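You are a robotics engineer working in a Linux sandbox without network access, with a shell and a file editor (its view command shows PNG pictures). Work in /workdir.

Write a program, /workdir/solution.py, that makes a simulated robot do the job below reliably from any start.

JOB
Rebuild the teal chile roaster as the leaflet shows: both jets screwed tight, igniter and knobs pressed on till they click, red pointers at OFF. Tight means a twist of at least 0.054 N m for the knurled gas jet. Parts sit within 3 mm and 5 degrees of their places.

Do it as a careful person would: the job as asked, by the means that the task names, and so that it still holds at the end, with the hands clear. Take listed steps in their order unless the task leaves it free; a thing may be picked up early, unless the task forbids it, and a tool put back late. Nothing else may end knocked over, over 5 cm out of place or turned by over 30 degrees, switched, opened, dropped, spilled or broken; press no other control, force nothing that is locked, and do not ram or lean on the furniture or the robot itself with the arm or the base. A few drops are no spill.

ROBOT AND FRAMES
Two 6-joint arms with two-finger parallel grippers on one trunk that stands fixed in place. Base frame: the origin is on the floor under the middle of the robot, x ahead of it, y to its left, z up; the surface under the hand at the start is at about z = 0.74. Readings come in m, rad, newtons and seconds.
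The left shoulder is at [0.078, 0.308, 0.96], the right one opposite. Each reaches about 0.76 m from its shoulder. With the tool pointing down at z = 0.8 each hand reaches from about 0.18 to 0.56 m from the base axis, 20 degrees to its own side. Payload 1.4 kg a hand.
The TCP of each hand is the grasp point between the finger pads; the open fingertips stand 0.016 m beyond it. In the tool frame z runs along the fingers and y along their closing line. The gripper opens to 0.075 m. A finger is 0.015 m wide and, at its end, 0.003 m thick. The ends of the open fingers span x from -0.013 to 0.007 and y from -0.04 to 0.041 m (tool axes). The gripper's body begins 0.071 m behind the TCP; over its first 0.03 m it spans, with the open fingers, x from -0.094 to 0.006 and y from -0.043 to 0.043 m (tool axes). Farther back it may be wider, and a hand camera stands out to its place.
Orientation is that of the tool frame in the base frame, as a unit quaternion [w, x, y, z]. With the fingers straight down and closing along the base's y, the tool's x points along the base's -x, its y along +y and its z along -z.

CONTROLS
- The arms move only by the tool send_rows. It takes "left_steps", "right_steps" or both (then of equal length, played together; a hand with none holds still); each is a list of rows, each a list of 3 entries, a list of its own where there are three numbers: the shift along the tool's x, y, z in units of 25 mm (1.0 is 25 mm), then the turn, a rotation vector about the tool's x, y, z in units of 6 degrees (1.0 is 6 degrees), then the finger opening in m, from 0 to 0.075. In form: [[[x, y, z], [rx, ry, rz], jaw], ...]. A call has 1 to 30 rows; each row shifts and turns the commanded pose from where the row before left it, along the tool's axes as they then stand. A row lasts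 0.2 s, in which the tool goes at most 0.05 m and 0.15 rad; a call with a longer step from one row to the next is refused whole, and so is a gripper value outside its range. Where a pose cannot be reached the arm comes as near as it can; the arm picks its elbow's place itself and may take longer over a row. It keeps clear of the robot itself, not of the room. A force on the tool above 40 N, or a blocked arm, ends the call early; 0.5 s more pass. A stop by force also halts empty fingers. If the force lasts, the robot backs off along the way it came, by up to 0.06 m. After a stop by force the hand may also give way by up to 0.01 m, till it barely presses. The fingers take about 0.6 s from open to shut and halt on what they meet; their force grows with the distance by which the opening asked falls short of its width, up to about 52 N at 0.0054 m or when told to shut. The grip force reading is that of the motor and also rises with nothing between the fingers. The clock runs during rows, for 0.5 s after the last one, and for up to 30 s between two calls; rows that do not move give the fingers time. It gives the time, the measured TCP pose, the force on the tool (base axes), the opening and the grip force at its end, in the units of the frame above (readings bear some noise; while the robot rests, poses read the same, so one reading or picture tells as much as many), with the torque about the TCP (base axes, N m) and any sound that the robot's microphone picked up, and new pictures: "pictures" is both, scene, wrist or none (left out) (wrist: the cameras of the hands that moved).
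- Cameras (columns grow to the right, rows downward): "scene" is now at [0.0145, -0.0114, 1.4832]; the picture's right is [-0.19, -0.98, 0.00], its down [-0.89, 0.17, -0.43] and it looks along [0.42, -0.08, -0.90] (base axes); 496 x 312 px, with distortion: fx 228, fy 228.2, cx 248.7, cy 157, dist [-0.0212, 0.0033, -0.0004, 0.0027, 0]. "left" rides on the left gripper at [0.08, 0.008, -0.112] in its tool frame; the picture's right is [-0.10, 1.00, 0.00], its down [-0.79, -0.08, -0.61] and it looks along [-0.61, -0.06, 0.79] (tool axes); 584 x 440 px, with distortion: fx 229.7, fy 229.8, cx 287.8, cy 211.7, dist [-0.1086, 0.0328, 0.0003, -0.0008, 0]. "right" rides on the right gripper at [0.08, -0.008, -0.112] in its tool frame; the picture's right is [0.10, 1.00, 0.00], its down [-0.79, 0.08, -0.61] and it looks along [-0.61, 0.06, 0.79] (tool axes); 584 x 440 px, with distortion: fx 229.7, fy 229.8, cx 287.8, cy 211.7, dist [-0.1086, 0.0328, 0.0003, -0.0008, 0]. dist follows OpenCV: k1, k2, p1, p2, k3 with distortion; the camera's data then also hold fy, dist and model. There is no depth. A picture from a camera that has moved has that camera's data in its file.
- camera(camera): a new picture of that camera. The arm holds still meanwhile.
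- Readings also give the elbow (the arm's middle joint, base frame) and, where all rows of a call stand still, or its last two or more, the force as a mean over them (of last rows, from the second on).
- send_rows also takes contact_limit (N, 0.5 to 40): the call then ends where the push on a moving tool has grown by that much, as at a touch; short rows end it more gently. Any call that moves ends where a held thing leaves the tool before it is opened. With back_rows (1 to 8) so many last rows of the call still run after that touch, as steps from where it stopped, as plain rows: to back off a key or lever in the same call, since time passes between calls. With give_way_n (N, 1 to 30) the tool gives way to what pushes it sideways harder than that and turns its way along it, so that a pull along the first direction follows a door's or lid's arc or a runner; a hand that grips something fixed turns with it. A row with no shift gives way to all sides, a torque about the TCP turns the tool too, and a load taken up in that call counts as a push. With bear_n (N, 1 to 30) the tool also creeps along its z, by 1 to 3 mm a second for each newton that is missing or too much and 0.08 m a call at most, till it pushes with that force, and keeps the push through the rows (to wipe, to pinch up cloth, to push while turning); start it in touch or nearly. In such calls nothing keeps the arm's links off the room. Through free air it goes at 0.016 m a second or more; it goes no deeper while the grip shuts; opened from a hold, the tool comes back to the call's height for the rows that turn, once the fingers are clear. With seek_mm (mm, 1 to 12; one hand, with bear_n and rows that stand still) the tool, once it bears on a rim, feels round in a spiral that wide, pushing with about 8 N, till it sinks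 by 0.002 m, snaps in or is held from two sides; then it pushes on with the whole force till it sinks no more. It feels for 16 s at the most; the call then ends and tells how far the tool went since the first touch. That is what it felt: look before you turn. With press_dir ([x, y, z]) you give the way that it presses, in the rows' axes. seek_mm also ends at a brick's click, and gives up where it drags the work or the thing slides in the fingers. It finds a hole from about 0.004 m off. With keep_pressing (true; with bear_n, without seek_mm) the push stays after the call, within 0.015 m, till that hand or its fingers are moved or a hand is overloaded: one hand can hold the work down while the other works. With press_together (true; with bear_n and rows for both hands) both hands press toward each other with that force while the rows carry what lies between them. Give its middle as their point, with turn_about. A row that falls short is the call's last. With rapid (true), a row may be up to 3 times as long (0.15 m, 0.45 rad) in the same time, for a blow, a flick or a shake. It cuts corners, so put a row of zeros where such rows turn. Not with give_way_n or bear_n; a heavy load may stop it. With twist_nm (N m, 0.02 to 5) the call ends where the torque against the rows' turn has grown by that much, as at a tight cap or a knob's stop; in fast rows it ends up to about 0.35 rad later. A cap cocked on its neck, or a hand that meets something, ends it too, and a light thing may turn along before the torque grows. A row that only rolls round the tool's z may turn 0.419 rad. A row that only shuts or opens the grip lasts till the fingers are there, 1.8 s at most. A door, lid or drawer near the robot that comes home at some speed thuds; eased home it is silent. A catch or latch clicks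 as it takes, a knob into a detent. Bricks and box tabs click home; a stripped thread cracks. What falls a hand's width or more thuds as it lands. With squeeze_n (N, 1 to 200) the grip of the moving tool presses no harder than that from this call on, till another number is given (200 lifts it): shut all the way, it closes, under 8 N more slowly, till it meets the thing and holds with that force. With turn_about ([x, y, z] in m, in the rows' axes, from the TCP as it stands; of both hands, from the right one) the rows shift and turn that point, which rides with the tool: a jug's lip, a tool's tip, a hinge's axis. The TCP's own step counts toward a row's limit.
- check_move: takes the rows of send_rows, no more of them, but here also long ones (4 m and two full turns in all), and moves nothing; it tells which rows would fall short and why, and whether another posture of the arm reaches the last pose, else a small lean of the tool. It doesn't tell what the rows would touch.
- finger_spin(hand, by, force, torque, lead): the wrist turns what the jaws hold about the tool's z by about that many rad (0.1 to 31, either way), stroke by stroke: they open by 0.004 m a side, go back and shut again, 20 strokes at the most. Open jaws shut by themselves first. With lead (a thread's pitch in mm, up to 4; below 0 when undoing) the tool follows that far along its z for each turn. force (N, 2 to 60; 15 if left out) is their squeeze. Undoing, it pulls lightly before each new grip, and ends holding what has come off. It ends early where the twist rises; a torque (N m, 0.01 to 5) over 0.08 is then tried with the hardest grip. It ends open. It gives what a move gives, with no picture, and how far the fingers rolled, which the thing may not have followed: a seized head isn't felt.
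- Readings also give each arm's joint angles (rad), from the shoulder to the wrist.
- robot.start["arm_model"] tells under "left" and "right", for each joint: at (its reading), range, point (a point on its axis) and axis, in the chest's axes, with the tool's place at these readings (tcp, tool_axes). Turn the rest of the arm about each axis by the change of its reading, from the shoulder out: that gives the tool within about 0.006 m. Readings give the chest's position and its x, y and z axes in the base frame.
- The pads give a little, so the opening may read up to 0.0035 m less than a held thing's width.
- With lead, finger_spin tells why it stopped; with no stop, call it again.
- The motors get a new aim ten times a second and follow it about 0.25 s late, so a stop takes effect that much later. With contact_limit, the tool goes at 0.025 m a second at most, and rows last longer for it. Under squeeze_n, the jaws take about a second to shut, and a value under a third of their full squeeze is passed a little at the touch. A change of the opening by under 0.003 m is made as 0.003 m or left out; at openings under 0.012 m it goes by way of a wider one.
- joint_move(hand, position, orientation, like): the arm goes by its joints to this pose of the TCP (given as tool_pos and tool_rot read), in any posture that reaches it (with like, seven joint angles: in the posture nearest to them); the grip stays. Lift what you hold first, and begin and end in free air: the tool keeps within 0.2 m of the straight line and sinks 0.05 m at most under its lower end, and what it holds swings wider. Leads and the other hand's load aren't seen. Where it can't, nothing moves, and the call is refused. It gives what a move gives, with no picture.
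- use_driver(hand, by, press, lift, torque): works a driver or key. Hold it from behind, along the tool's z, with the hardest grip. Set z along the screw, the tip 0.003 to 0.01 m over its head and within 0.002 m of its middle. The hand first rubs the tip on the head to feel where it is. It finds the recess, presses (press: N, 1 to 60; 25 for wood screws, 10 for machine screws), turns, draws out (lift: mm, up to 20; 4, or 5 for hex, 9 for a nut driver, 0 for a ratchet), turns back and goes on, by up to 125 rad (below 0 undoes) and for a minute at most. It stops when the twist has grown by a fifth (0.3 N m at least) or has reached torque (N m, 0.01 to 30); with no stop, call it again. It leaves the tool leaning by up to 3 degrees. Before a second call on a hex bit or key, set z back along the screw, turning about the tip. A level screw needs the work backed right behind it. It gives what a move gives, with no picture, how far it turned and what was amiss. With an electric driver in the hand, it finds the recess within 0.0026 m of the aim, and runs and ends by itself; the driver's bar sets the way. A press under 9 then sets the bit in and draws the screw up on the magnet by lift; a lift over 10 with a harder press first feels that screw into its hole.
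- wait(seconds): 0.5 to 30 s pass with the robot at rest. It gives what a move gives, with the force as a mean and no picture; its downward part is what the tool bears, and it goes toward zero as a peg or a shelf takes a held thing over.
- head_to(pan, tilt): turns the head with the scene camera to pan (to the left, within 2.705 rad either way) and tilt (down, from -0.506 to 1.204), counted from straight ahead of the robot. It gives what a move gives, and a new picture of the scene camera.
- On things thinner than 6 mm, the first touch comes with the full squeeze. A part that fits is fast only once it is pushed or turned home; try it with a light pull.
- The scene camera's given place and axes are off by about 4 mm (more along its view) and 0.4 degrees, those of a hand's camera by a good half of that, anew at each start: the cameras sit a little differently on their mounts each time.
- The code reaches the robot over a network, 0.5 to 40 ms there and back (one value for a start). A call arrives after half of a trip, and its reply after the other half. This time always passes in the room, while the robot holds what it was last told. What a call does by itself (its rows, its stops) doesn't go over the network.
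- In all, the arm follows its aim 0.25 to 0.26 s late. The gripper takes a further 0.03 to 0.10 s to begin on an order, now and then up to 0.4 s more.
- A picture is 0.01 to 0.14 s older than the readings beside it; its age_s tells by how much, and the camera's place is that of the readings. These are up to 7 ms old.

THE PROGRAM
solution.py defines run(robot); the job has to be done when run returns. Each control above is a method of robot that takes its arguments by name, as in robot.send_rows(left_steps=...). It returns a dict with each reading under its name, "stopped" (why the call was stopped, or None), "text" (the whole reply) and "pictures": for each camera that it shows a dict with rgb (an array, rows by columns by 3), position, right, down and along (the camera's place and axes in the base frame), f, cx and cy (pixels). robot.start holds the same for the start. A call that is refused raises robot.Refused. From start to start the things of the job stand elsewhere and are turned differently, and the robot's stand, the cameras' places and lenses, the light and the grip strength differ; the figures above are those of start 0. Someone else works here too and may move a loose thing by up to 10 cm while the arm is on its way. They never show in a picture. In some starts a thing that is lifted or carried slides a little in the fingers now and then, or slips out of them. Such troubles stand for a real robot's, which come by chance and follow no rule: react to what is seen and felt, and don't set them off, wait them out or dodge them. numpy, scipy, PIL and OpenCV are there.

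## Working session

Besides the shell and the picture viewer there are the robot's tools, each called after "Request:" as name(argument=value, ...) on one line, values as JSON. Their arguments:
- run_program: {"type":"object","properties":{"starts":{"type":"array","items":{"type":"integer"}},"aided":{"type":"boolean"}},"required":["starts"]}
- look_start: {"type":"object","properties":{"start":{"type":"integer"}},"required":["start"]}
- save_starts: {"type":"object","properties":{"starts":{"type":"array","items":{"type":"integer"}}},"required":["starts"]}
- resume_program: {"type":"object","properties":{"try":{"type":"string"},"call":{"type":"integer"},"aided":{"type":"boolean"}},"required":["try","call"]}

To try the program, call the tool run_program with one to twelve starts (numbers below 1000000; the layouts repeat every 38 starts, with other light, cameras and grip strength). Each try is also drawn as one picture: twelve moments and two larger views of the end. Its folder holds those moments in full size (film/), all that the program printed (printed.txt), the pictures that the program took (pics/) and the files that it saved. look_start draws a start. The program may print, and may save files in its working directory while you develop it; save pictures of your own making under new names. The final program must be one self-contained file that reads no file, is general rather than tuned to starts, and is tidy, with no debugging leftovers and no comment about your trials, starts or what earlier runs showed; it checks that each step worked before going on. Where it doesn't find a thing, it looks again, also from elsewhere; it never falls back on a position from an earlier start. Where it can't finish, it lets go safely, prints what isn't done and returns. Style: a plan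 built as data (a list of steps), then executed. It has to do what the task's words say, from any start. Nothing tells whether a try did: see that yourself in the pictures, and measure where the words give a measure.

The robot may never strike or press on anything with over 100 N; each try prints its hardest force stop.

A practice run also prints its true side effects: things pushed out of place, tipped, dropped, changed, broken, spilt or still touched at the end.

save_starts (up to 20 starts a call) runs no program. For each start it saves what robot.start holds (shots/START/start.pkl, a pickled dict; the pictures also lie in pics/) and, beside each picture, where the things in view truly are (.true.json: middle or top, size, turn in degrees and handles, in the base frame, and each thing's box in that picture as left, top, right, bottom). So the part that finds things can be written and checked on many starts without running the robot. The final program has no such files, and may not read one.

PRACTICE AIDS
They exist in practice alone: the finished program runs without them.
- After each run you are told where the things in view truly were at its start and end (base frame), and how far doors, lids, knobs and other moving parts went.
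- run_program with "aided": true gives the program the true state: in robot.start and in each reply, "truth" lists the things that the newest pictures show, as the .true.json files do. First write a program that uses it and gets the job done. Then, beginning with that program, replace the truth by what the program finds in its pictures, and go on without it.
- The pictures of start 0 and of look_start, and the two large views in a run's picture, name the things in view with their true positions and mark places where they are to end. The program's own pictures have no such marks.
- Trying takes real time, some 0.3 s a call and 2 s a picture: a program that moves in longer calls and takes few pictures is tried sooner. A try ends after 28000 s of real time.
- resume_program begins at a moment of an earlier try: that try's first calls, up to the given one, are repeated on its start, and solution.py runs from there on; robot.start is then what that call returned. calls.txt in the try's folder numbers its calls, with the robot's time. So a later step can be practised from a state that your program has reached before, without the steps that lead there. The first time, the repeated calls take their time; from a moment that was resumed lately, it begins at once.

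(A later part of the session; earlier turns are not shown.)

```bash
cd /workdir; cat src/50_roaster.py src/51_hand.py src/52_models.py src/54_parts.py
```

```text
# ------------------------------------------------------------- the roaster
# Its frame: origin in the middle of the burner on the top face, x toward the
# back, y to the left of someone who stands at the knobs.

STUDS = [(0.0, 22.3), (0.0, -22.3)]
SOCKET = (-75.1, 0.0)
STEMS = [(-139.8, 56.0), (-139.8, -56.0)]
SLOT_ANGLES = (45, 135, 225, 315)


class Roaster:
    name, level, swell = "roaster", 800.0, 0.001
    body = [box(TEAL, (-175, 110), (-125, 125), (-54, -1)),
            box(METAL, (-99, 104), (-118, 118), (-2, -0.7))]
    fittings = ([Tube(METAL, 45, 0, 6.6, 40.2), Tube(METAL, 9.4, 0, 8.7, pose=at(*SOCKET, 0))]
                + [Tube(BRASS, 5.5, 110, 130, pose=at(0, -70, -29) @ ALONG_X)]
                + [Tube(BRASS, 3, 0, 9, pose=at(*p, 0)) for p in STUDS]
                + [Tube(BRASS, 3, 0, 17, pose=at(*p, 0)) for p in STEMS]
                + [box(METAL, (86, 117), (-7.5, 7.5), (0, 16.3), at(0, 0, 0, a))
                   for a in SLOT_ANGLES])
    shape = body + fittings

    def __init__(self):
        """Rows of point, tangent, band, order (1 a step, 2 a line) and sign."""
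        def oblong(x0, x1, half, z, step):
            return outline(np.array([(x0, -half, z), (x1, -half, z),
                                     (x1, half, z), (x0, half, z)]), step)

        plain, dark, paint = (BLACK, 1, 0), (BLACK, 1, 1), (BLACK, 2, -1)
        marks = [(oblong(-99.2, 104.3, 118.1, -0.7, 6), (TEAL, 1, -1)),
                 (circle((0, 0, 6.6), 45.1, 6), plain), (circle((0, 0, 6.6), 40.2, 5), plain),
                 (circle((*SOCKET, 8.7), 2.8, 2), dark), (circle((*SOCKET, 8.7), 9.4, 4), plain)]
        marks += [(carry_edges(at(0, 0, 0, a), oblong(89.6, 113.7, 3.75, 16.3, 3)), dark)
                  for a in SLOT_ANGLES]
        strokes = [(-2.1, 37.6, 7.1, 37.6), (-2.1, 31, 7.1, 31), (-2.1, 26, 7.1, 26),
                   (2.5, 35.8, 2.5, 32.8), (-0.6, -25.5, 5.2, -25.5), (-0.6, -26.5, -0.6, -30.5),
                   (27.9, 0.6, 34.3, 0.6), (34.3, -0.4, 34.3, -3.9),
                   (27.9, -6.4, 34.3, -6.4), (34.3, -7.4, 34.3, -10.9)]
        lettering = np.vstack([segment((a, b, 0), (c, d, 0), 2.5) for a, b, c, d in strokes]
                              + [circle((2.3, -35, 0), 2.9, 3), circle((31.1, 7.1, 0), 3.2, 3)])
        for stem in STEMS:
            marks += [(circle((*stem, 0.3), 6.9, 3), (BRASS, 1, 1)),
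                      (carry_edges(at(*stem, 0), lettering), paint)]
        self.edges = np.vstack([np.c_[rows, np.tile(kind, (len(rows), 1))] for rows, kind in marks])

    def measure(self, shot, pose, reach):
        edges = carry_edges(pose, self.edges)
        edges = edges[shot.sees(edges[:, :3], self.shape, pose, slack=3)]
        if len(edges) < 10:
            raise Unseen("the roaster is out of view")
        pixels, normals = edge_normals(shot, edges)
        band, order, sign = edges[:, 6].astype(int), edges[:, 7:8], edges[:, 8:9]
        profile = edge_profiles(shot, shot.bands, pixels, normals, reach)
        profile = profile[np.arange(len(edges)), :, band]
        response = np.where(order == 1, profile[:, 5:-1] - profile[:, 1:-5],
                            profile[:, 3:-3] - (profile[:, 6:] + profile[:, :-6]) / 2)
        response = np.where(sign == 0, abs(response), response * sign)
        return edges[:, :3], pixels, normals, *best_peaks(response, reach)

    def candidates(self, shot, guess, reach, step, turns, count):
        """The poses around a guess at which the teal in the picture fits best."""
        offsets, poses, scores = grid((0, 0), reach, step).reshape(-1, 3), [], []
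        for turn in turns:
            pose = guess @ at(0, 0, 0, turn)
            points = carry(pose, grid((-32, 0), (216, 180), 12).reshape(-1, 3))
            points = points[shot.sees(points, self.shape, pose, slack=40)]
            if len(points) == 0:
                raise Unseen("the roaster is out of view")
            rays = (points - shot.eye) / norm(points - shot.eye)[:, None]
            depth, colour = cast([(self.body, pose)], shot.eye, rays)
            points[colour != NOTHING] = (shot.eye + rays * depth[:, None])[colour != NOTHING]
            teal, _ = shot.likeness_at(TEAL, points + offsets[:, None])
            scores.append(teal @ np.where(colour == TEAL, 1.0, -0.7) / max(1, (colour == TEAL).sum()))
            poses += [frame(offset) @ pose for offset in offsets]
        scores, poses = np.concatenate(scores), np.array(poses)
        return poses[best_apart(poses[:, :3, 3], scores, 2 * step, count)]


ROASTER = Roaster()


# ------------------------------------------------------------- the gripper

FINGER_FACES = ([(6.5, 16), (-3, 15.5), (-12, 7), (-18, 0), (-34, -20), (6.5, -20)],    # x, z
                [(6.5, -20), (-34, -20), (-60, -40), (-100, -57), (-100, -66), (7, -66)])
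HAND_BODY = [box(FINGER, (-100, 7), (-45, 45), (-101, -66)),
             box(FINGER, (-76, -12), (-32, 32), (-200, -101))]
CAMERA_BODY = [box(FINGER, (62, 93), (-26, 26), (-138, -100))]
HAND_CORNERS = np.array([(x, sign * y, z) for sign in (1, -1) for x, y, z in (
    (5, 22, 16), (-12, 25, 7), (-34, 31, -20), (6, 31, -20), (-60, 36, -40), (-100, 45, -57),
    (7, 45, -66), (-100, 45, -101), (93, 26, -100), (93, 26, -138))])
PADS = at(1.5, 0, 12.5)    # where the fingertips hold small things


def finger_part(face, opening):
    corners = np.array([(x, opening / 2 + y, z) for x, z in face
                        for y in (0, np.interp(-z, (-16, 20, 66), (2.5, 11, 24)))])
    return [Hull(FINGER, corners * (1, sign, 1)) for sign in (1, -1)]


@cache
def hand_shape(opening):
    """The gripper in the tool frame, without its camera."""
    return [solid for face in FINGER_FACES for solid in finger_part(face, opening)] + HAND_BODY


@cache
def hand_points(opening):
    """Points on the two fingertips, and on the rest of the hand."""
    shape = hand_shape(opening)
    return points_on(shape[:2], 5), np.vstack([points_on(shape[2:4], 8), points_on(shape[4:] + CAMERA_BODY, 16)])


def drawn_back(T, height):
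    """A hand's pose, or each of many, raised in the plane of its finger pads."""
    way = (0, 0, 1) - T[..., 2:3, 1] * T[..., :3, 1]
    out = T.copy()
    out[..., :3, 3] += height * way / np.maximum(way[..., 2:], 0.3)
    return out


def pivoted(held, angle, axis=(0, 1, 0)):
    """The pose of a part in the tool frame, after it has turned between the pads."""
    return PADS @ frame(w=np.radians(angle) * np.array(axis)) @ inv(PADS) @ held


def pinch(point, yaw, lean=0.0):
    """The hand pose whose fingertips straddle an upright line and just reach down to a point."""
    rise = 3.5 * np.cos(np.radians(lean)) + 5 * abs(np.sin(np.radians(lean)))
    return hand_pose(np.add(point, (0, 0, rise)), yaw, lean) @ inv(PADS)


class Fingers:
    """The outline of both fingers as their own camera sees it."""

    RIM = np.array([(-34, 0, -25), (-25.1, 0, -12), (-17.8, 0, 0), (-11.6, 0, 7), (-7.2, 0, 12),
                    (-2.9, 0, 15), (4.2, 0.9, 16), (6.2, 2.2, 16), (5, 3.7, 14), (5, 4.8, 8),
                    (5, 6.2, 0), (5, 8.6, -12), (5, 12.2, -20), (5, 16.3, -30), (5, 20.6, -40)])

    swell = 0.001

    def __init__(self, opening):
        rims = [(self.RIM + (0, opening / 2, 0)) * (1, sign, 1) for sign in (1, -1)]
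        self.edges = np.vstack([segment(a, b, 2.5) for rim in rims for a, b in zip(rim, rim[1:])])

    def measure(self, shot, pose, reach):
        edges = carry_edges(pose, self.edges)
        pixels, normals = edge_normals(shot, edges)
        profile = edge_profiles(shot, np.exp(-shot.bands[..., BLACK] / 2), pixels, normals, reach)
        response = 2 * abs(profile[:, 5:-1] - profile[:, 1:-5]) / profile.mean(1, keepdims=True)
        return edges[:, :3], pixels, normals, *best_peaks(response, reach)


# ------------------------------------------------- finding things in pictures

def halo(solid, attitude=np.eye(4)):
    """Points around a solid, where its colour should have ended."""
    points = carry(attitude, solid.points(5))
    low, size = points.min(0), np.ptp(points, axis=0)
    rim = outline(shadow(points) * (1, 1, 0), size.max() / 6)
    margin = 3 + 0.3 * size[2] + 0.05 * size[:2].min()
    return rim[:, :3] + margin * np.cross(rim[:, 3:], (0, 0, 1)) + (0, 0, low[2] + size[2] / 2)


class Model:
    """A shape to look for. Its first solid is the one that tells most."""

    swell = 0.5    # pixels

    def __init__(self, name, shape):
        self.name, self.shape = name, shape
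        self.cores = {}
        for colour in dict.fromkeys(solid.colour for solid in shape):
            points = np.vstack([solid.core() for solid in shape if solid.colour == colour])
            self.cores[colour] = np.random.default_rng(0).permutation(points)[:60]

    def measure(self, shot, pose, reach):
        """Points on the outline, and how far and how clearly the picture shows it beside them."""
        eye, own, others = carry(inv(pose), shot.eye), [(self.shape, pose)], shot.others(self.shape)
        step = 2.5 * norm(eye) / shot.focal[0]
        edges = carry_edges(pose, np.vstack([solid.edges(eye, step) for solid in self.shape]))
        edges = edges[shot.sees(edges[:, :3], self.shape, pose, slack=0.2)]
        if len(edges) < 6:
            raise Unseen(f"the {self.name} is out of view")
        pixels, normals = edge_normals(shot, edges)
        left, right = (cast(own, shot.eye, shot.rays(pixels + k * normals))[1] for k in (1, -1))
        outward, inside = normals * np.where(left < right, -1, 1)[:, None], np.minimum(left, right)
        behind = cast(own + others, shot.eye, shot.rays(pixels + 2 * outward))[1]
        keep = (left != right) & ~((inside == BLACK) & np.isin(behind, (BLACK, FINGER)))
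        if keep.sum() < 6:
            raise Unseen(f"the {self.name} is hidden")
        edges, pixels, outward, inside, behind = (a[keep] for a in (edges, pixels, outward, inside, behind))
        profile = edge_profiles(shot, shot.bands, pixels, outward, reach)
        rise = profile[:, 5:-1] - profile[:, 1:-5]
        response = np.where(behind < inside, 1, -1)[:, None] * rise[np.arange(len(edges)), :,
                                                                     np.minimum(inside, behind)]
        return edges[:, :3], pixels, outward, *best_peaks(response + 0.3 * abs(rise[..., BLACK]), reach)

    def likeness(self, shot, attitude, places=np.zeros((1, 3))):
        """How well the colours in a picture suit this attitude at each of many places."""
        def share(colour, points):
            like, seen = shot.likeness_at(colour, places[:, None] + points)
            return like.sum(1) / np.maximum(seen.sum(1), 0.6 * len(points))

        first, *others = (share(colour, carry(attitude, points))
                          for colour, points in self.cores.items())
        return first + 0.3 * sum(others) - share(self.shape[0].colour, halo(self.shape[0], attitude))

    def guesses(self, shot, attitudes, places, count):
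        """The likeliest poses among these attitudes at these places."""
        colour, poses, scores = self.shape[0].colour, [], []
        for attitude in attitudes:
            probes = places[:, None] + carry(attitude, self.cores[colour][:8])
            likely = places[shot.likeness_at(colour, probes)[0].mean(1) > 0.25]
            if len(likely):
                scores.append(self.likeness(shot, attitude, likely))
                poses.append(attitude + np.pad(likely[..., None], ((0, 0), (0, 1), (3, 0))))
        if not poses:
            return []
        scores, poses = np.concatenate(scores), np.concatenate(poses)
        apart = 4 + 0.15 * np.ptp(self.cores[colour], axis=0).max()
        return [poses[k] for k in best_apart(poses[:, :3, 3], scores, apart, count) if scores[k] > 0.4]


class Landmark(Model):
    """A wooden thing that lies on the table and helps to calibrate the arms."""

    level = TABLE

    def candidates(self, shot, guess, reach, step, turns, count):
        places = grid(guess[:2, 3], reach, step).reshape(-1, 3) + (0, 0, TABLE)
        return self.guesses(shot, [at(0, 0, 0, yaw_of(guess) + a) for a in turns], places, count)


BOARD_TOP = 6.0
BOARD = Landmark("board", [box(WOOD, (-150, 150), (-137.5, 137.5), (0, BOARD_TOP))])
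STAND = Landmark("stand", [box(WOOD, (-42.5, 42.5), (-135, 135), (0, 22))])
# Other people's things lie to the left of the board: low ones first, then tall ones.
KEEP_OUT = [box(WOOD, (-190, 250), (141, 400), (0, 45)), box(WOOD, (-190, 250), (177, 400), (0, 195))]


# --------------------------------------------------------------- the parts
# A part's frame has its origin under its middle, as it sits on the roaster.

ROUND = 15    # a round part is taken to look the same after every turn of so many degrees
LEANS = range(-20, 56, 5)
CLEAR = {BLACK: 0.3, RED: 0.1, WOOD: 0.22}    # the contrast at which a mark is taken to be seen


@dataclass(eq=False)
class Grip:
    poses: np.ndarray    # of the hand, in the part's frame
    width: float
    opening: int
    squeeze: int = 200
    risk: float = 0.0    # what it costs on top, if the hold is poor
    backoff: float = 0.0    # so far the fingers come and go along their length, if the part overhangs them

    def fits(self, width):
        return abs(width - self.width) < 3.5

    def way_out(self, grasp, height):
        """The poses through which the open hand leaves a grasp, up to that height."""
        back = grasp @ at(0, 0, -self.backoff)
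        return [back, drawn_back(back, max(0, height - (back - grasp)[2, 3]))]


def pinches(point, yaws=(0,), leans=LEANS):
    return np.array([pinch(point, yaw, lean) for yaw in yaws for lean in leans])


def table_pinches(rest, places, yaws, leans, gap=1.7):
    """Grasps on a part that lies so, with the fingertips just off the table."""
    return inv(rest) @ np.vstack([pinches((x, y, gap), yaws, leans) for x, y in places])


def plate(corners):
    """A black piece that stands in the x-z plane."""
    return Hull(BLACK, [(x, y, z) for x, z in corners for y in (-3.65, 3.65)])


def lying(radius, middle):
    return at(-middle, 0, radius) @ ALONG_X


def headings(rest, period, step):
    """The distinct attitudes of a part that rests so and, upright, has this symmetry."""
    return [at(0, 0, 0, yaw) @ rest for yaw in range(0, period if abs(rest[2, 2]) > 0.9 else 360, step)]


@dataclass(eq=False)
class Kind(Model):
    name: str
    shape: list
    grips: list
    lift: float                 # so far above its seat, it is clear of it
    count: int = 1
    weight: float = 0.0         # N
    symmetry: int = ROUND
    marks: int = 0              # so many of its last solids tell how it is turned
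    play: float = 2.0           # so far off its seat, it still goes in
    rim: float = 5.0            # so far above its seat it rests if it does not
    steady: bool = False        # whether it stays put if it is let go up there
    aside: float = 0.0          # so far beside its seat, it stands out against what is behind it
    enough: float = 1.2         # how much outline and colour together prove it to be there
    rests: tuple = (np.eye(4),)    # the ways in which it lies on flat ground
    homes: tuple = ()           # its places in the stand
    spare_turns: tuple = ()     # turns at which a seat can hold it between two grasps

    def __post_init__(self):
        super().__init__(self.name, self.shape)
        self.turns = np.array([at(0, 0, 0, yaw) for yaw in range(0, 360, self.symmetry)])
        self.surface = points_on(self.shape, 6)
        self.radius = int(norm(self.surface[:, :2]).max())
        self.lean = 2.5 + 150 / norm(self.surface).max()    # so aslant it may seem on its seat

    def best_turn(self, shot, pose):
        """The pose turned about the part's own axis to where its marks stand out, and whether they do."""
        poses = pose @ np.array([at(0, 0, 0, yaw) for yaw in np.arange(-0.5, 0.5, 1 / 180) * self.symmetry])
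        contrast = np.zeros(len(poses))
        for mark in self.shape[len(self.shape) - self.marks:]:
            inside, around = (shot.sample(shot.bands, shot.project(carry(poses, points)))[..., mark.colour]
                              for points in (mark.core(), halo(mark)))
            contrast += np.maximum(0, inside.mean(1) - np.percentile(around, 80, axis=1)) / CLEAR[mark.colour]
        return (poses[contrast.argmax()], True) if contrast.max() > 1 else (pose, not self.marks)

    def rest_like(self, pose):
        """The way of lying that this pose comes close to, if any."""
        return next((rest for rest in self.rests if rest[2, :3] @ pose[2, :3] > 0.87), None)

    def in_view(self, shot, pose, pixels=0):
        """Whether a picture shows most of the part, and at least so large."""
        points = carry(pose, self.surface)
        return (norm(pose[:3, 3] - shot.eye) < 420 and np.ptp(shot.project(points), axis=0).max() > pixels
                and shot.sees(points, self.shape).mean() > 0.62)


@dataclass(eq=False)
class Part:
    kind: Kind
    pose: np.ndarray
    doubtful: bool = False    # whether it may lie in another way than one picture suggested
    misses: int = 0           # how often the fingers have failed to close on it

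    def doubt(self):
        self.doubtful = self.kind in (JET, IGNITER)


UPRIGHT, ROLLED, FALLEN = np.eye(4), lying(7.3, 6), lying(6, 19)
PROPPED, NOSED = (at(0, 0, z) @ frame(w=(0, tilt, 0)) @ at(0, 0, -7.7) for z, tilt in ((10.5, 0.8), (7.5, 2.48)))
FLAT = [at(0, 38 * sign, 3.65) @ frame(w=(sign * np.pi / 2, 0, 0)) for sign in (1, -1)]
JET = Kind(
    "gas jet", [Tube(BRASS, 7.6, 0, 11.8), cone(BRASS, (7.4, 11.8), (2, 15.4)), Tube(BLACK, 3, -0.1, 0)],
    [Grip(pinches((0, 0, 3.5)), 13.7, 25, 25),
     Grip(table_pinches(ROLLED, [(0, 0)], (0, 180), range(-30, 56, 5), 3.5), 13.7, 25, 25, risk=20)],
    lift=9, count=2, play=1.5, enough=1.1, rests=[UPRIGHT, ROLLED, NOSED],
    homes=[at(x, 110, 22) for x in (-23, 23)])
IGNITER = Kind(
    "igniter", [Tube(WHITE, 6.3, 10, 29), Tube(WHITE, 2.9, 29, 31.5), Tube(BRASS, 2.7, 0, 10)],
    [Grip(table_pinches(FALLEN, [(-3, y) for y in (-2, 0, 2)], (75, 90, 105, 255, 270, 285), (0, 20, 40)),
          31.5, 42, 25),
     Grip(table_pinches(FALLEN, [(x, 0) for x in (-5, 0, 6)], (0, 180), range(-30, 56, 5)), 10.6, 19, 40),
     Grip(pinches((0, 0, 14), leans=range(-45, 56, 5)), 10.6, 26, 40)],
    lift=12, play=1.5, rim=7, aside=24, rests=[UPRIGHT, FALLEN], homes=[at(0, 60, 13)])
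BURNER = Kind(
    "burner body", [Tube(METAL, 56.6, 18, 24), Tube(METAL, 49.9, 0, 18), Tube(METAL, 35, 24, 28, 31),
                    Tube(METAL, 14.5, 24, 37), Tube(METAL, 9.5, 37, 43),
                    *(Tube(BLACK, 3.1, 24, 24.3, pose=at(0, y, 0)) for y in (22, -22))],
    [Grip(pinches((0, 0, 26), range(0, 180, 10)), 28.6, 44),
     Grip(pinches((0, 0, 38.5), range(0, 180, 10), range(60, 80, 4)), 18.5, 36)],
    lift=20, weight=2.3, symmetry=180, marks=2, steady=True)
LARGE_RING = Kind(
    "large flame ring", [Tube(BRASS, 56.6, -0.5, 13.5, 37.2)],
    [Grip(pinches((0, 46.6, 5.5), (0, 180)), 19.2, 34)], lift=10, weight=4.0, steady=True)
LARGE_COVER = Kind(
    "large flame cover", [Tube(BLACK, 60, 7.6, 9.8, 30), Tube(BLACK, 35, 0, 7.6, 32)],
    [Grip(pinches((0, 45, 3), (0, 180)), 30.2, 44)], lift=10, weight=2.5, steady=True)
SMALL_RING = Kind(
    "small flame ring", [Tube(BRASS, 19.1, 0.4, 15.1, 12.3)],
    [Grip(pinches((0, 0, 4)), 35.8, 46)], lift=12, weight=0.8, rim=6, steady=True)
SMALL_COVER = Kind(
    "small flame cover", [Tube(BLACK, 22, 8, 12.6), Tube(BLACK, 9.5, 0, 8)],
    [Grip(pinches((0, 0, 3)), 42.6, 56)], lift=11, weight=0.8, rim=6, steady=True, aside=85)
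SUPPORT = Kind(
    "pan support", [plate([(-11.5, 0), (11.5, 0), (11.5, 69.5), (-11.5, 69.5)]),
                    plate([(11.5, 48), (20.5, 58), (20.5, 69.5), (11.5, 69.5)]),
                    plate([(20.5, 58), (50, 64), (50, 69.5), (20.5, 69.5)]),
                    plate([(-11.5, 69.5), (-4, 69.5), (-4, 77), (-11.5, 77)])],
    [Grip(pinches((0, 0, 24), (0, 180), range(-30, 46, 5)), 7.6, 24),
     Grip(np.vstack([table_pinches(rest, [(0, 0)], (90, 270), range(-30, 56, 5)) for rest in FLAT]),
          23, 36, risk=20, backoff=18)],
    lift=20, count=4, weight=0.6, symmetry=360, play=1.8, rim=16, rests=FLAT,
    homes=[at(0, y, 6) for y in (11, -29, -69, -109)], spare_turns=(0, 180))
KNOB = Kind(
    "gas knob", [Tube(WHITE, 19.8, 0, 13.5), box(WHITE, (-17.7, 17.7), (-5.5, 5.5), (13.5, 27.5)),
                 box(RED, (2.5, 15.5), (-1.5, 1.5), (27.5, 27.8))],
    [Grip(pinches((0, 0, 4), range(0, 360, 15)), 38.6, 54), Grip(pinches((0, 0, 16), (0, 180)), 10.9, 28)],
    lift=18, count=2, weight=0.3, symmetry=360, marks=1, rim=14)
HANDLE_PLACE = at(141.3, 0, 26.2)
HANDLE = Model("handle", [Tube(WOOD, 9.7, -28, 28, pose=ALONG_X), Tube(WOOD, 7, -30.7, 30.7, pose=ALONG_X)])
SCREEN = Kind(
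    "roasting screen", [Tube(METAL, 101.6, 2.5, 4.1, 93.5), Tube(METAL, 99, 0.8, 6, 96.6),
                        Tube(WOOD, 9.7, -29, 29, pose=HANDLE_PLACE @ ALONG_X)],
    # Its handle is pinched from end to end, so that it cannot swing down between the pads.
    [Grip(np.array([HANDLE_PLACE @ hand_pose((0, 0, 0), yaw, lean) @ at(-10.5, 0, -5)
                    for yaw in (90, 270) for lean in range(-10, 56, 5)]), 61.4, 75)],
    lift=9, weight=2.3, symmetry=360, marks=1, enough=1.42, spare_turns=(90, 180, 270))
RIM = Model("rim", SCREEN.shape[:2])
KINDS = (SCREEN, LARGE_COVER, LARGE_RING, BURNER, SUPPORT, SMALL_COVER, KNOB, SMALL_RING, IGNITER, JET)
```

```bash
cd /workdir; cat src/60_calibration.py src/70_arm.py src/82_route.py src/90_plan.py src/95_run.py
```

```text
# ------------------------------------------------------------- calibration

LANDMARKS = (ROASTER, BOARD, STAND)


class Calibration:
    """A Kalman filter over the errors of both arms' readings and the landmarks' places.

    An arm's errors are joint offsets, a shift of its base, a shift and a turn of
    its tool, and a local rest that fades as the arm moves on."""

    LOCAL = np.r_[0.9, 0.9, 0.9, np.radians([0.4, 0.4, 0.2])]
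    ARM = np.r_[np.radians([0.5, 0.5, 0.7, 3.5, 2.2, 2.8]), 4, 4, 5, 2, 2, 4, [0.007] * 3, LOCAL]
    STATES = dict(zip(("left", "right", *LANDMARKS), np.split(np.arange(51), (21, 42, 45, 48))))

    def __init__(self):
        self.state, self.covariance, self.last_q = np.zeros(51), np.zeros((51, 51)), {}
        for side in SHOULDER:
            # In the usual working posture, the base's shift makes up for the offsets.
            factors = np.eye(21)
            factors[6:9, :6] = -forward(side, np.array([0, -0.9, 1.2, 1.27, 0, 0]))[1][:3]
            factors *= self.ARM
            self.covariance[np.ix_(*[self.STATES[side]] * 2)] = factors @ factors.T

    def place(self, landmark):
        x, y, yaw = self.state[self.STATES[landmark]]
        return at(x, y, landmark.level, np.degrees(yaw))

    def put(self, landmark, pose, shift, turn):
        """Start again from this pose of a landmark, good to so many mm and degrees."""
        states = self.STATES[landmark]
        self.state[states] = *pose[:2, 3], np.radians(yaw_of(pose))
        self.covariance[states, :] = self.covariance[:, states] = 0
        self.doubt(landmark, shift, turn)

    def doubt(self, landmark, shift, turn):
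        states = self.STATES[landmark]
        self.covariance[states, states] += np.array([shift, shift, np.radians(turn)]) ** 2

    def errors(self, side):
        offsets, shift, tool, local = np.split(self.state[self.STATES[side]], (6, 9, 15))
        return offsets, frame(tool[:3], tool[3:]), local + np.r_[shift, 0, 0, 0]

    def pose(self, side, q):
        """Where the hand truly is at these readings of the joints."""
        offsets, tool, rest = self.errors(side)
        return nudge(forward(side, q + offsets)[0] @ tool, rest)

    def angles(self, side, poses, least_bend):
        offsets, tool, rest = self.errors(side)
        return inverse(side, nudge(poses, -rest) @ inv(tool), least_bend) - offsets

    def moved_to(self, side, q):
        """Let the local error fade. A nearly straight arm's readings count for little."""
        keep = np.exp(-norm(q - self.last_q.get(side, q + 9)) / 0.5)
        local = self.STATES[side][-6:]
        self.state[local] *= keep
        self.covariance[local, :] *= keep
        self.covariance[:, local] *= keep
        size = self.LOCAL * (1 + np.array([8, 8, 8, 2, 2, 2]) * ramp(q[2], 0.85, 0.25) ** 2)
        self.covariance[local, local] += (1 - keep ** 2) * size ** 2
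        self.last_q[side] = q

    def sensitivity(self, side, q, point, landmark=None):
        """How the twist by which a thing at this point seems off depends on the state."""
        T, J = forward(side, q + self.errors(side)[0])
        lever = np.eye(6)
        lever[:3, 3:] = np.cross(np.eye(3), point - T[:3, 3]).T
        H = np.zeros((6, 51))
        H[:, self.STATES[side]] = -lever @ np.hstack(
            [J, np.eye(6, 3), np.kron(np.eye(2), T[:3, :3]), np.eye(6)])
        if landmark:
            H[[0, 1, 5], self.STATES[landmark]] = 1
        return H

    def spread(self, H):
        return H @ self.covariance @ H.T + spread(0.3, 0.3, 0.1, 0.1)

    def update(self, H, seen, information):
        """Take in the twist by which a landmark seemed off its expected pose."""
        noise = inv(information + 1e-3 * inv(self.spread(H))) + spread(0.1, 0.1, 0.03, 0.03)
        gain = self.covariance @ H.T @ inv(H @ self.covariance @ H.T + noise)
        self.state += gain @ seen
        self.covariance -= gain @ H @ self.covariance
        self.covariance = (self.covariance + self.covariance.T) / 2


# ------------------------------------------------------------------ an arm

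TRAVEL_HEIGHT = 845.0    # nothing of the hand or its load goes lower between two places
EASY_BEND = 0.85         # an elbow that is bent less reads badly and may stall
TRUNK = (170, 860)       # the hand is kept ahead of this x or above this z
DITHER = np.outer([1, -0.85, 0.7, -0.55, 0.4, -0.25, 0.1, 0], [12, 16, -16, 16, 16, 16]) / 1000


class Arm:
    """Moves one arm between true poses, through its joint angles."""

    def __init__(self, robot, side, calibration):
        self.robot, self.side, self.calibration = robot, side, calibration
        self.sign = np.sign(SHOULDER[side][1])
        self.take(robot.start)
        self.mount = inv(forward(side, self.q)[0]) @ camera_pose(robot.start["pictures"][side])
        self.lens_shift = np.zeros(3)
        self.command = self.q     # the joint angles last asked for
        self.bias = np.zeros(6)   # by how much they lead the readings at rest
        self.jaw = 75.0           # the opening asked for
        self.load = None          # the part in the hand
        self.hold = None          # the grip that holds it
        self.held = np.eye(4)     # its pose in the tool frame
        self.weight = 0.0         # how much of it the arm bears
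        self.adrift = False       # whether rows fell short, which leaves the command unknown
        self.clicks = 0
        self.failures = []        # poses of the hand that did not work

    def take(self, reply):
        read = frame(1000 * np.array(reply[self.side + "_tool_pos"]))
        w, x, y, z = reply[self.side + "_tool_rot"]
        read[:3, :3] = Rotation.from_quat([x, y, z, w]).as_matrix()
        self.reply, self.q = reply, inverse(self.side, read)
        self.width = 1000 * reply[self.side + "_width"]

    @property
    def pose(self):
        return self.calibration.pose(self.side, self.q)

    def heading(self, point):
        return np.degrees(np.arctan2(*(point - SHOULDER[self.side])[1::-1]))

    def angles(self, poses, least_bend=LOW[2]):
        return self.calibration.angles(self.side, poses, least_bend)

    def strain(self, poses):
        """A cost for each pose that grows near the arm's limits and is infinite beyond them."""
        q = self.angles(poses, 0.0)
        margin = np.minimum(q - LOW, HIGH - q).min(-1)
        bend = np.minimum(q[..., 2], inverse(self.side, poses)[..., 2])
        room = (carry(poses, HAND_CORNERS)[..., ::2] - TRUNK).max(-1).min(-1)
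        cost = (100 * np.maximum(0, 1.05 - bend) ** 2 + 300 * np.maximum(0, 0.22 - margin) ** 2
                + 0.1 * np.maximum(0, 25 - room) ** 2 + 20 * np.maximum(0, -2.0 - q[..., 1]))
        return np.where((margin > 0.03) & (bend > LOW[2]) & (room > 5), cost, np.inf)

    def aim(self, pose, force=(0, 0, 0), least_bend=LOW[2]):
        """The joint angles to ask for, for the hand to carry its load at a pose and push so."""
        q = np.clip(self.angles(pose, least_bend), LOW, HIGH)
        lift = np.array([0, 0, self.weight])
        wrench = np.r_[lift + force, np.cross(pose[:3, :3] @ self.held[:3, 3], lift)]
        return q + self.bias + forward(self.side, q)[1].T @ wrench / STIFFNESS

    def overshoot(self, poses, force):
        """The poses that have to be asked for, for the hand to push so at each of these."""
        return np.reshape([self.calibration.pose(self.side, self.aim(pose, force)) for pose in poses], (-1, 4, 4))

    def rows(self, path):
        """The argument of a call with one row for each set of joint angles."""
        poses = np.array([forward(self.side, q)[0] for q in (self.command, *path)])
        steps = inv(poses[:-1]) @ poses[1:]
        turns = Rotation.from_matrix(steps[:, :3, :3]).as_rotvec(degrees=True)
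        return {self.side + "_steps": [[shift.tolist(), turn.tolist(), self.jaw / 1000]
                                       for shift, turn in zip(steps[:, :3, 3] / 25, turns / 6)]}

    def can_follow(self, path):
        """Whether the robot finds a path clear of itself."""
        path = np.array(path)[np.linspace(0, len(path) - 1, 30).round().astype(int)]
        return "fall short" not in self.robot.check_move(**self.rows(path))["text"]

    def play(self, path, **options):
        path = np.clip(path, LOW - 0.03, HIGH + 0.01)
        for piece in np.split(path, range(30, len(path), 30)):
            self.take(self.robot.send_rows(**self.rows(piece), **options))
            self.command = self.q if self.reply["stopped"] else piece[-1]
            self.clicks += any(sound in self.reply["text"] for sound in ("snap", "click"))
            self.adrift |= "out of reach" in self.reply["text"]
            if why := self.reply["stopped"]:
                raise (Blocked if "blocked" in why else Trouble)(f"the {self.side} arm stopped: {why}")
            if "meet the other arm" in self.reply["text"]:
                self.anchor()
                raise Blocked("the arms are in each other's way")
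        if self.adrift:
            self.anchor()

    def anchor(self):
        """Command the pose where the hand is."""
        position, orientation, like = (self.reply[f"{self.side}_{name}"]
                                       for name in ("tool_pos", "tool_rot", "joint angles"))
        self.command = self.q
        with suppress(self.robot.Refused):
            self.take(self.robot.joint_move(hand=self.side, position=position, orientation=orientation, like=like))
            self.adrift = False

    def paced(self, path, pace):
        """Rows through these joint angles at up to so many mm a row, easing in and out."""
        path = np.array([self.command, *path])
        poses = [forward(self.side, q)[0] for q in path]
        steps = np.array([twist(b, a) for a, b in zip(poses, poses[1:])])
        costs = np.max([norm(steps[:, :3]), 320 * norm(steps[:, 3:]),
                        250 * abs(np.diff(path, axis=0)).max(1)], 0) / pace
        marks = np.r_[0, np.cumsum(costs + 1e-6)]
        count = int(np.ceil(marks[-1])) + 2
        speeds = np.minimum(1, np.minimum(np.arange(count), np.arange(count)[::-1]) * 0.4 + 0.3)
        times = np.cumsum(speeds) / speeds.sum() * marks[-1]
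        return np.transpose([np.interp(times, marks, joint) for joint in path.T])

    def follow(self, path, pace=40.0):
        self.play(self.paced(path, pace))

    def straight(self, start, end):
        """Joint angles along a line. Where it rises, the elbow is not stretched further."""
        lower = min(start, end, key=lambda pose: pose[2, 3])
        upright = norm(twist(end, start)[:2]) < 3
        least_bend = min(EASY_BEND, self.angles(lower)[2] - 0.15) if upright else 0
        step = twist(end, start)
        count = int(max(norm(step[:3]) / 15, norm(step[3:]) / 0.06)) + 1
        return [self.aim(nudge(start, step * k / count), least_bend=max(LOW[2], least_bend))
                for k in range(1, count + 1)]

    def line(self, *poses, pace=25.0):
        self.follow([q for ends in zip((self.pose, *poses), poses) for q in self.straight(*ends)], pace)

    def outline(self):
        """Points on the hand and its load, in the tool frame. The load may turn between the pads."""
        load = [carry(pivoted(self.held, angle), self.load.kind.surface) for angle in (-25, 0, 25) if self.load]
        return np.vstack([*hand_points(round(self.width)), *load])

    def way_to(self, pose, relief):
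        """A path straight up, across above everything on the way, and straight down to the pose."""
        points, floor = self.outline(), TRAVEL_HEIGHT

        def aloft(T):
            return raised(T, max(0, floor - carry(T, points)[:, 2].min()))

        def eased(T):
            return self.calibration.pose(self.side, self.angles(aloft(T), EASY_BEND))

        for floor in np.arange(floor, 1000, 12):
            q0, q1 = self.angles(eased(self.pose)), self.angles(eased(pose))
            across = np.array([eased(self.calibration.pose(self.side, q))
                               for q in np.linspace(q0, q1, int(abs(q1 - q0).max() / 0.05) + 2)])
            if relief.clearance(across, points, 22).min() > 20:
                break
        return (self.straight(self.pose, aloft(self.pose)) + [self.aim(T) for T in across]
                + self.straight(aloft(pose), pose))

    def shake(self, q, size=1.0):
        """Ask for these joint angles, and shake the joints' friction off."""
        lead = self.paced([q], 20)[:-1] if abs(q - self.command).max() > 0.025 else []
        self.play([*lead, *q + size * DITHER])

    def settle(self, pose, within=0.6, tries=4, point=(0, 0, 0)):
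        """Correct until a point of the hand is in place."""
        for k in range(tries):
            self.shake(self.aim(pose))
            lag = np.clip(self.angles(pose), LOW, HIGH) - self.q
            self.bias = np.clip(self.bias + (0.5 if k else 0.8) * lag, -0.08, 0.08)
            error = carry(pose, point) - carry(self.pose, point)
            if norm(error[:2]) < within and abs(error[2]) < 2 * within:
                break

    def relax(self):
        """Stop pushing and carrying, so that the arm does not spring when it lets go."""
        self.weight = 0.0
        self.follow([self.q + self.bias], 20)

    def grip(self, opening, **options):
        self.jaw = float(np.clip(opening, 0, 75))
        self.play([self.command], **options)

    def shoot(self, bodies):
        picture = self.robot.camera(camera=self.side)["pictures"][self.side]
        self.q = inverse(self.side, camera_pose(picture) @ inv(self.mount))
        self.calibration.moved_to(self.side, self.q)
        shot = Shot(picture, None)
        self.locate(shot, bodies)
        return shot

    def locate(self, shot, bodies):
        """Give a shot the camera's pose and the bodies in view, as they are known by now."""
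        hand = self.pose
        shot.pose = hand @ frame(self.lens_shift) @ self.mount
        shot.bodies = [(hand_shape(round(self.width)), hand), *bodies]

    def spread_at(self, point):
        """The covariance with which the camera tells the pose of a thing at this point."""
        return self.calibration.spread(self.calibration.sensitivity(self.side, self.q, point))


# ----------------------------------------------------- planning the grasps

EXTRA_MOVE = 25.0    # the cost of setting a part down once more
CRAMPED, HOPELESS = 50.0, 200.0


def hand_costs(arm, poses, opening, relief):
    """What it costs to bring the open hand down to each of these poses."""
    lean = np.degrees(np.arccos(np.clip(-poses[..., 2, 2], -1, 1)))
    gaze = np.degrees(np.arccos(np.clip(poses[..., 2, :3] @ (0.54, 0, -0.84), -1, 1)))
    cost = (arm.strain(poses) + 0.5 * np.minimum(arm.strain(drawn_back(poses, 25)), 100)
            + 0.15 * lean + 0.3 * np.maximum(0, gaze - 80))
    for pose in arm.failures:
        cost += np.interp(norm(carry(poses, HAND_CORNERS) - carry(pose, HAND_CORNERS)).max(-1), (20, 45), (30, 0))
    near = (cost < np.inf) & (lean < 74)
    tips, rest = hand_points(opening)
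    for points, margin, room, price in ((tips, 1, 1.5, 100), (tips, 2, 0, 2), (tips, 4, 0, 0.5),
                                        (rest, 4, 3, 30), (rest, 9, 15, 0.5)):
        lack = np.maximum(0, room - relief.clearance(poses[near], points, margin))
        cost[near] += price * np.minimum(lack, 10)
    return np.where(near, cost, np.inf)


class Route:
    """The cheapest way of a part to its seat, if need be with a new grasp on the way."""

    def __init__(self, bench, part, step):
        self.part, self.kind, self.arm = part, part.kind, bench.carrier
        self.relief = bench.relief(without=part)
        self.ways = list(itertools.product(bench.arms, self.kind.grips))
        self.stations = [bench.roaster @ step.seat]
        self.solve()
        if self.cost > EXTRA_MOVE + 10:
            self.stations += self.spare_seats(bench) + self.spare_places(bench)
            self.solve()

    def spare_seats(self, bench):
        others = [other.pose for other in bench.loose if other is not self.part]
        return [seat @ at(0, 0, 0, turn) for seat in bench.free_seats(self.kind)
                if all(norm((seat - pose)[:3, 3]) > 20 for pose in others)
                for turn in self.kind.spare_turns]

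    def spare_places(self, bench):
        """Poses on bare table near the robot."""
        radius, rest = self.kind.radius, self.kind.rest_like(self.part.pose)
        places = grid((380, 0), (160, 420), 20).reshape(-1, 3) + (0, 0, TABLE)
        places = places[(self.relief.height(places, radius + 25) == TABLE) & (places[:, 0] > 180 + radius)]
        if len(places) == 0 or rest is None:
            return []
        rest = ROLLED if rest is NOSED else rest
        crowding = sum(self.relief.height(places, radius + more) > TABLE for more in (50, 80))
        merit = -abs(places[:, 0] - 300) - abs(abs(places[:, 1]) - 200) / 2 - 60 * crowding
        return [frame(places[k]) @ attitude for k in best_apart(places, merit, 120, 5)
                for attitude in headings(rest, self.kind.symmetry, 30)]

    def costs(self, arm, grip, pose, grasps, relief):
        """Rows for the part's equal turns, and columns for the grasps."""
        return grip.risk + hand_costs(arm, pose @ self.kind.turns[:, None] @ grasps, grip.opening, relief)

    def solve(self):
        """Find what it costs to go on from each station, and from that the best next move."""
        tables = [np.array([self.costs(arm, grip, station, grip.poses, self.relief).min(0)
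                            for station in self.stations]) for arm, grip in self.ways]
        onward = np.r_[0, np.full(len(self.stations) - 1, np.inf)]
        for _ in range(4):
            after = [(1.5 * table + onward[:, None]).min(0) for table in tables]
            again = np.min([(table + then).min(1) for table, then in zip(tables, after)], 0)
            onward = np.minimum(onward, again + EXTRA_MOVE)
        if self.arm and self.arm.load:
            self.choose_station(onward)
        else:
            self.choose_grasp(after)

    def choose_grasp(self, after):
        options, self.cramped = [], True
        for (arm, grip), then in zip(self.ways, after):
            first = self.costs(arm, grip, self.part.pose, grip.poses, self.relief)
            cost = first + then
            self.cramped &= not np.any((first < CRAMPED + grip.risk) & (cost < HOPELESS))
            turn, grasp = np.unravel_index(cost.argmin(), cost.shape)
            options.append((cost.min(), arm, grip, self.kind.turns[turn] @ grip.poses[grasp]))
        self.cost, self.arm, self.grip, self.grasp = min(options, key=lambda option: option[0])

    def choose_station(self, onward):
        """Where to set the part down as it now sits in the hand, and at which of its equal turns."""
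        cost = np.array([self.costs(self.arm, self.arm.hold, station, inv(self.arm.held)[None], self.relief)
                         for station in self.stations])[..., 0] * 1.5 + onward[:, None]
        station, turn = np.unravel_index(cost.argmin(), cost.shape)
        self.cost, self.final = cost.min(), station == 0
        self.station = self.stations[station] @ self.kind.turns[turn]


RAKE = Grip(np.array([at(-gap, 0, 7) @ frame(w=(0, np.radians(tilt), 0)) @ pinch((9, 0, 0), yaw, lean)
                      for gap in (3, 5, 7) for tilt in (0, 10) for yaw in (90, 270) for lean in (-15, 0, 15, 30)]),
            0, 18)


def plan_rake(bench, part):
    """Cost, arm, first pose and pull of the best way to roll a lying part to where it can be taken."""
    kind, relief, options = part.kind, bench.relief(without=part), []
    middle = carry(part.pose, kind.shape[0].core().mean(0))
    ground = at(*middle[:2], middle[2] - kind.radius, yaw_of(part.pose @ inv(ALONG_X)))
    for arm, heading in itertools.product(bench.arms, (60, 75, 90, 105, 120, 240, 255, 270, 285, 300)):
        way = (ground @ at(0, 0, 0, heading))[:3, 0]
        starts = np.vstack([ground @ at(x, 0, 0, heading) @ RAKE.poses for x in (-6, 0, 6)])
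        lead = np.tile(carry(RAKE.poses, PADS[:3, 3][None])[:, 0, 0], 3)
        first = hand_costs(arm, starts, RAKE.opening, relief) + 3 * lead + 0.1 * abs(heading % 180 - 90)
        worst = 0
        for length in (8, 13, 20, 30, 42) if first.min() < 2 * HOPELESS else ():
            pull = frame(length * way)
            worst = np.maximum(worst, hand_costs(arm, pull @ starts, RAKE.opening, relief))
            cost = first + worst + min(
                hand_costs(arm, pull @ part.pose @ grip.poses, grip.opening, relief).min() for grip in kind.grips)
            options.append((cost.min() - 0.1 * length, arm, starts[cost.argmin()], pull))
    return min(options, key=lambda option: option[0], default=(np.inf, None, None, None))


# ---------------------------------------------------------------- the plan

@dataclass(eq=False)
class Step:
    name: str
    kind: Kind
    seat: np.ndarray
    fasten: object = None


def slot(angle):
    return at(0, 0, 0, angle) @ at(101.65, 0, 1, 180)


PLAN = [
    Step("screw in the left gas jet", JET, at(*STUDS[0], 3), screw),
    Step("screw in the right gas jet", JET, at(*STUDS[1], 3), screw),
    Step("press in the igniter", IGNITER, at(*SOCKET, 2), press),
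    Step("set the burner body over the jets", BURNER, at(0, 0, 0)),
    Step("set on the large flame ring", LARGE_RING, at(0, 0, 24)),
    Step("set on the large flame cover", LARGE_COVER, at(0, 0, 32)),
    Step("set on the small flame ring", SMALL_RING, at(0, 0, 36)),
    Step("set on the small flame cover", SMALL_COVER, at(0, 0, 44)),
    Step("put in the back left pan support", SUPPORT, slot(45)),
    Step("put in the back right pan support", SUPPORT, slot(315)),
    Step("put in the front left pan support", SUPPORT, slot(135)),
    Step("put in the front right pan support", SUPPORT, slot(225)),
    Step("press on the left knob", KNOB, at(*STEMS[0], 3), press),
    Step("press on the right knob", KNOB, at(*STEMS[1], 3), press),
    Step("lay the screen on the supports", SCREEN, at(0, 0, 70.5, -90)),
]


# ---------------------------------------------------------- doing the plan

PATIENCE = 10    # troubles that one piece of work may meet


def get_bearings(bench):
    bench.find_landmarks()
    for arm in bench.arms:
        bench.place_lens(arm)
        bench.survey_roaster(arm)


def seat_part(bench, step):
    for _ in range(12):
        (deliver if bench.carrier else fetch)(bench, step)
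        if step in bench.fitted:
            return
    raise Trouble(f"the {step.kind.name} does not get nearer to its seat")


def recover(bench, trouble):
    """After a trouble: stop pushing, see what the hands still hold, and lift them clear."""
    for arm in bench.arms:
        arm.bias = np.zeros(6)
        if arm.pose[2, 3] > 930 and not arm.load:
            continue
        arm.relax()
        if arm.load and not arm.hold.fits(arm.width):
            bench.lose(arm.load.kind, arm.pose @ arm.held)
            arm.load = None
        arm.weight = arm.load.kind.weight if arm.load else 0.0
        if not arm.load and arm.jaw == 0:
            arm.grip(arm.width + 12)
        arm.line((raised if arm.load else drawn_back)(arm.pose, 30))
        if arm.load and arm.load.kind is SUPPORT:
            with suppress(Trouble):
                measure_load(bench, arm)
    if isinstance(trouble, Unseen):
        arm = bench.carrier or bench.nearer_arm(bench.roaster[:3, 3])
        try:
            bench.survey_roaster(arm)
        except Unseen:
            bench.survey_roaster(bench.other(arm))


def persist(bench, work, *arguments):
    """Do a piece of work, and after a trouble go on with it from where things then stand."""
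    trouble = None
    for _ in range(PATIENCE):
        try:
            if trouble:
                recover(bench, trouble)
            return work(bench, *arguments)
        except (Trouble, bench.robot.Refused) as error:
            note("TROUBLE", str(error))
            trouble = error
    raise Trouble(str(trouble))


def stand_back(bench):
    """Put back what a hand still holds, and take both hands out of the way."""
    if bench.carrier:
        put_back(bench)
    for arm in bench.arms:
        bench.park(arm)


def run(robot):
    bench, todo = Bench(robot), list(PLAN)
    try:
        for work in (get_bearings, bring_roaster, Bench.survey_parts):
            persist(bench, work)
        for step in PLAN:
            persist(bench, seat_part, step)
            if step.fasten:
                persist(bench, step.fasten, step)
            todo.remove(step)
    except Trouble as trouble:
        print(f"Stopped, because {trouble}. Not done:", *(step.name for step in todo), sep="\n- ")
    try:
        persist(bench, stand_back)
    except Trouble as trouble:
        print(f"The hands are not out of the way, because {trouble}.")
```

```bash
cd /workdir; cat tools/h_drop.py; echo ------; cat tools/nv.py; echo ------; cat tools/build.py; ls tools; ls
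```

```text
import sys; sys.path.insert(0,'/workdir/tools')
from dr import *
def run(robot):
    core.PATIENCE=8; OVERRULE[0]=False; CAP[0]=320
    inject({**{k:0 for k in KINDS},SCREEN:0.6,SUPPORT:0.33,KNOB:0.25,JET:0.1},os.getcwd())
    go(robot,steps(range(15)))
------
"""nv.py run start out n1,n2.. [tagprefix] [half] : crops of fits"""
import sys; sys.path.insert(0,'/workdir/tools')
from dr import *
def model_of(tag): return next((m for m in (*KINDS,*LANDMARKS) if tag.endswith(m.name)),None)
def view(items,out,half=45,scale=5,cols=4,plain=False):
    ims=[];lab=[]
    for n in items:
        m=model_of(n['tag']); s=reshot(n); c=carry(n['pose'],middle(m)) if isinstance(m,Kind) else n['pose'][:3,3]
        if plain: ims.append(crop(big(s,scale),s,c,half,scale)[...,::-1]); lab.append('')
        ims.append(crop(wire(s,m.shape,n['pose'],scale,step=1.5),s,c,half,scale)[...,::-1]); lab.append(f"#{n['n']} {n['tag']}")
    cv2.imwrite('/workdir/v/'+out,mont(ims,cols,1,lab))
def pickn(run,start,calls,pre=('inspect','load','again')):
    return [n for n in notes(run,start) if n['n'] in calls and n['tag'].startswith(pre)]
if __name__=='__main__':
    a=sys.argv; half=int(a[5]) if len(a)>5 else 45
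    view(pickn(int(a[1]),'start'+a[2],list(map(int,a[3].split(','))),tuple(a[4].split(',')) if len(a)>4 else ('inspect','load','again')),'a.png',half,max(1,round(200/half)),plain=len(a)>6)
------
import glob,sys
src=''.join(open(f).read() for f in sorted(glob.glob('/workdir/src/*.py')))
open('/workdir/tools/core.py','w').write(src)
if 'final' in sys.argv: open('/workdir/solution.py','w').write(src.rstrip()+'\n')
print(src.count('\n'),'lines')
__pycache__
b32_1.pkl
b32_11.pkl
b32_12.pkl
b32_17.pkl
b32_4.pkl
b32_6.pkl
b32_7.pkl
b32_9.pkl
build.py
bundle.py
bundle2.py
core.py
d32.pkl
dev.py
dims.py
dr.py
drops.py
dv.py
e1.py
e2.py
e3.py
ed.py
eng.py
err1.py
err2.py
ev.py
fake.py
fing.py
geo1.pkl
geo1.py
geo2.pkl
geo2.py
h_drop.py
h_full.py
h_q.py
hier.py
hist.py
lg.py
mkset.py
mont.py
nv.py
oor.py
pm.py
pr.sh
raw.py
set32.pkl
studies.pkl
study_res.pkl
sw33_1.pkl
sw33_6.pkl
sweep.py
t_det.py
t_far.py
t_ign.py
t_insp.py
t_load.py
t_over.py
t_plan.py
t_plan2.py
t_rim.py
t_scr.py
t_scr2.py
t_slide.py
t_stock.py
t_study.py
t_study2.py
t_study3.py
t_study4.py
t_study5.py
t_study6.py
t_study7.py
t_study8.py
t_sw.py
t_sw2.py
t_watch.py
t_yaw.py
tv.py
vis.py
pics
runs
shots
solution.py
src
src_046
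src_049
src_054
src_old
start0
tools
v
```

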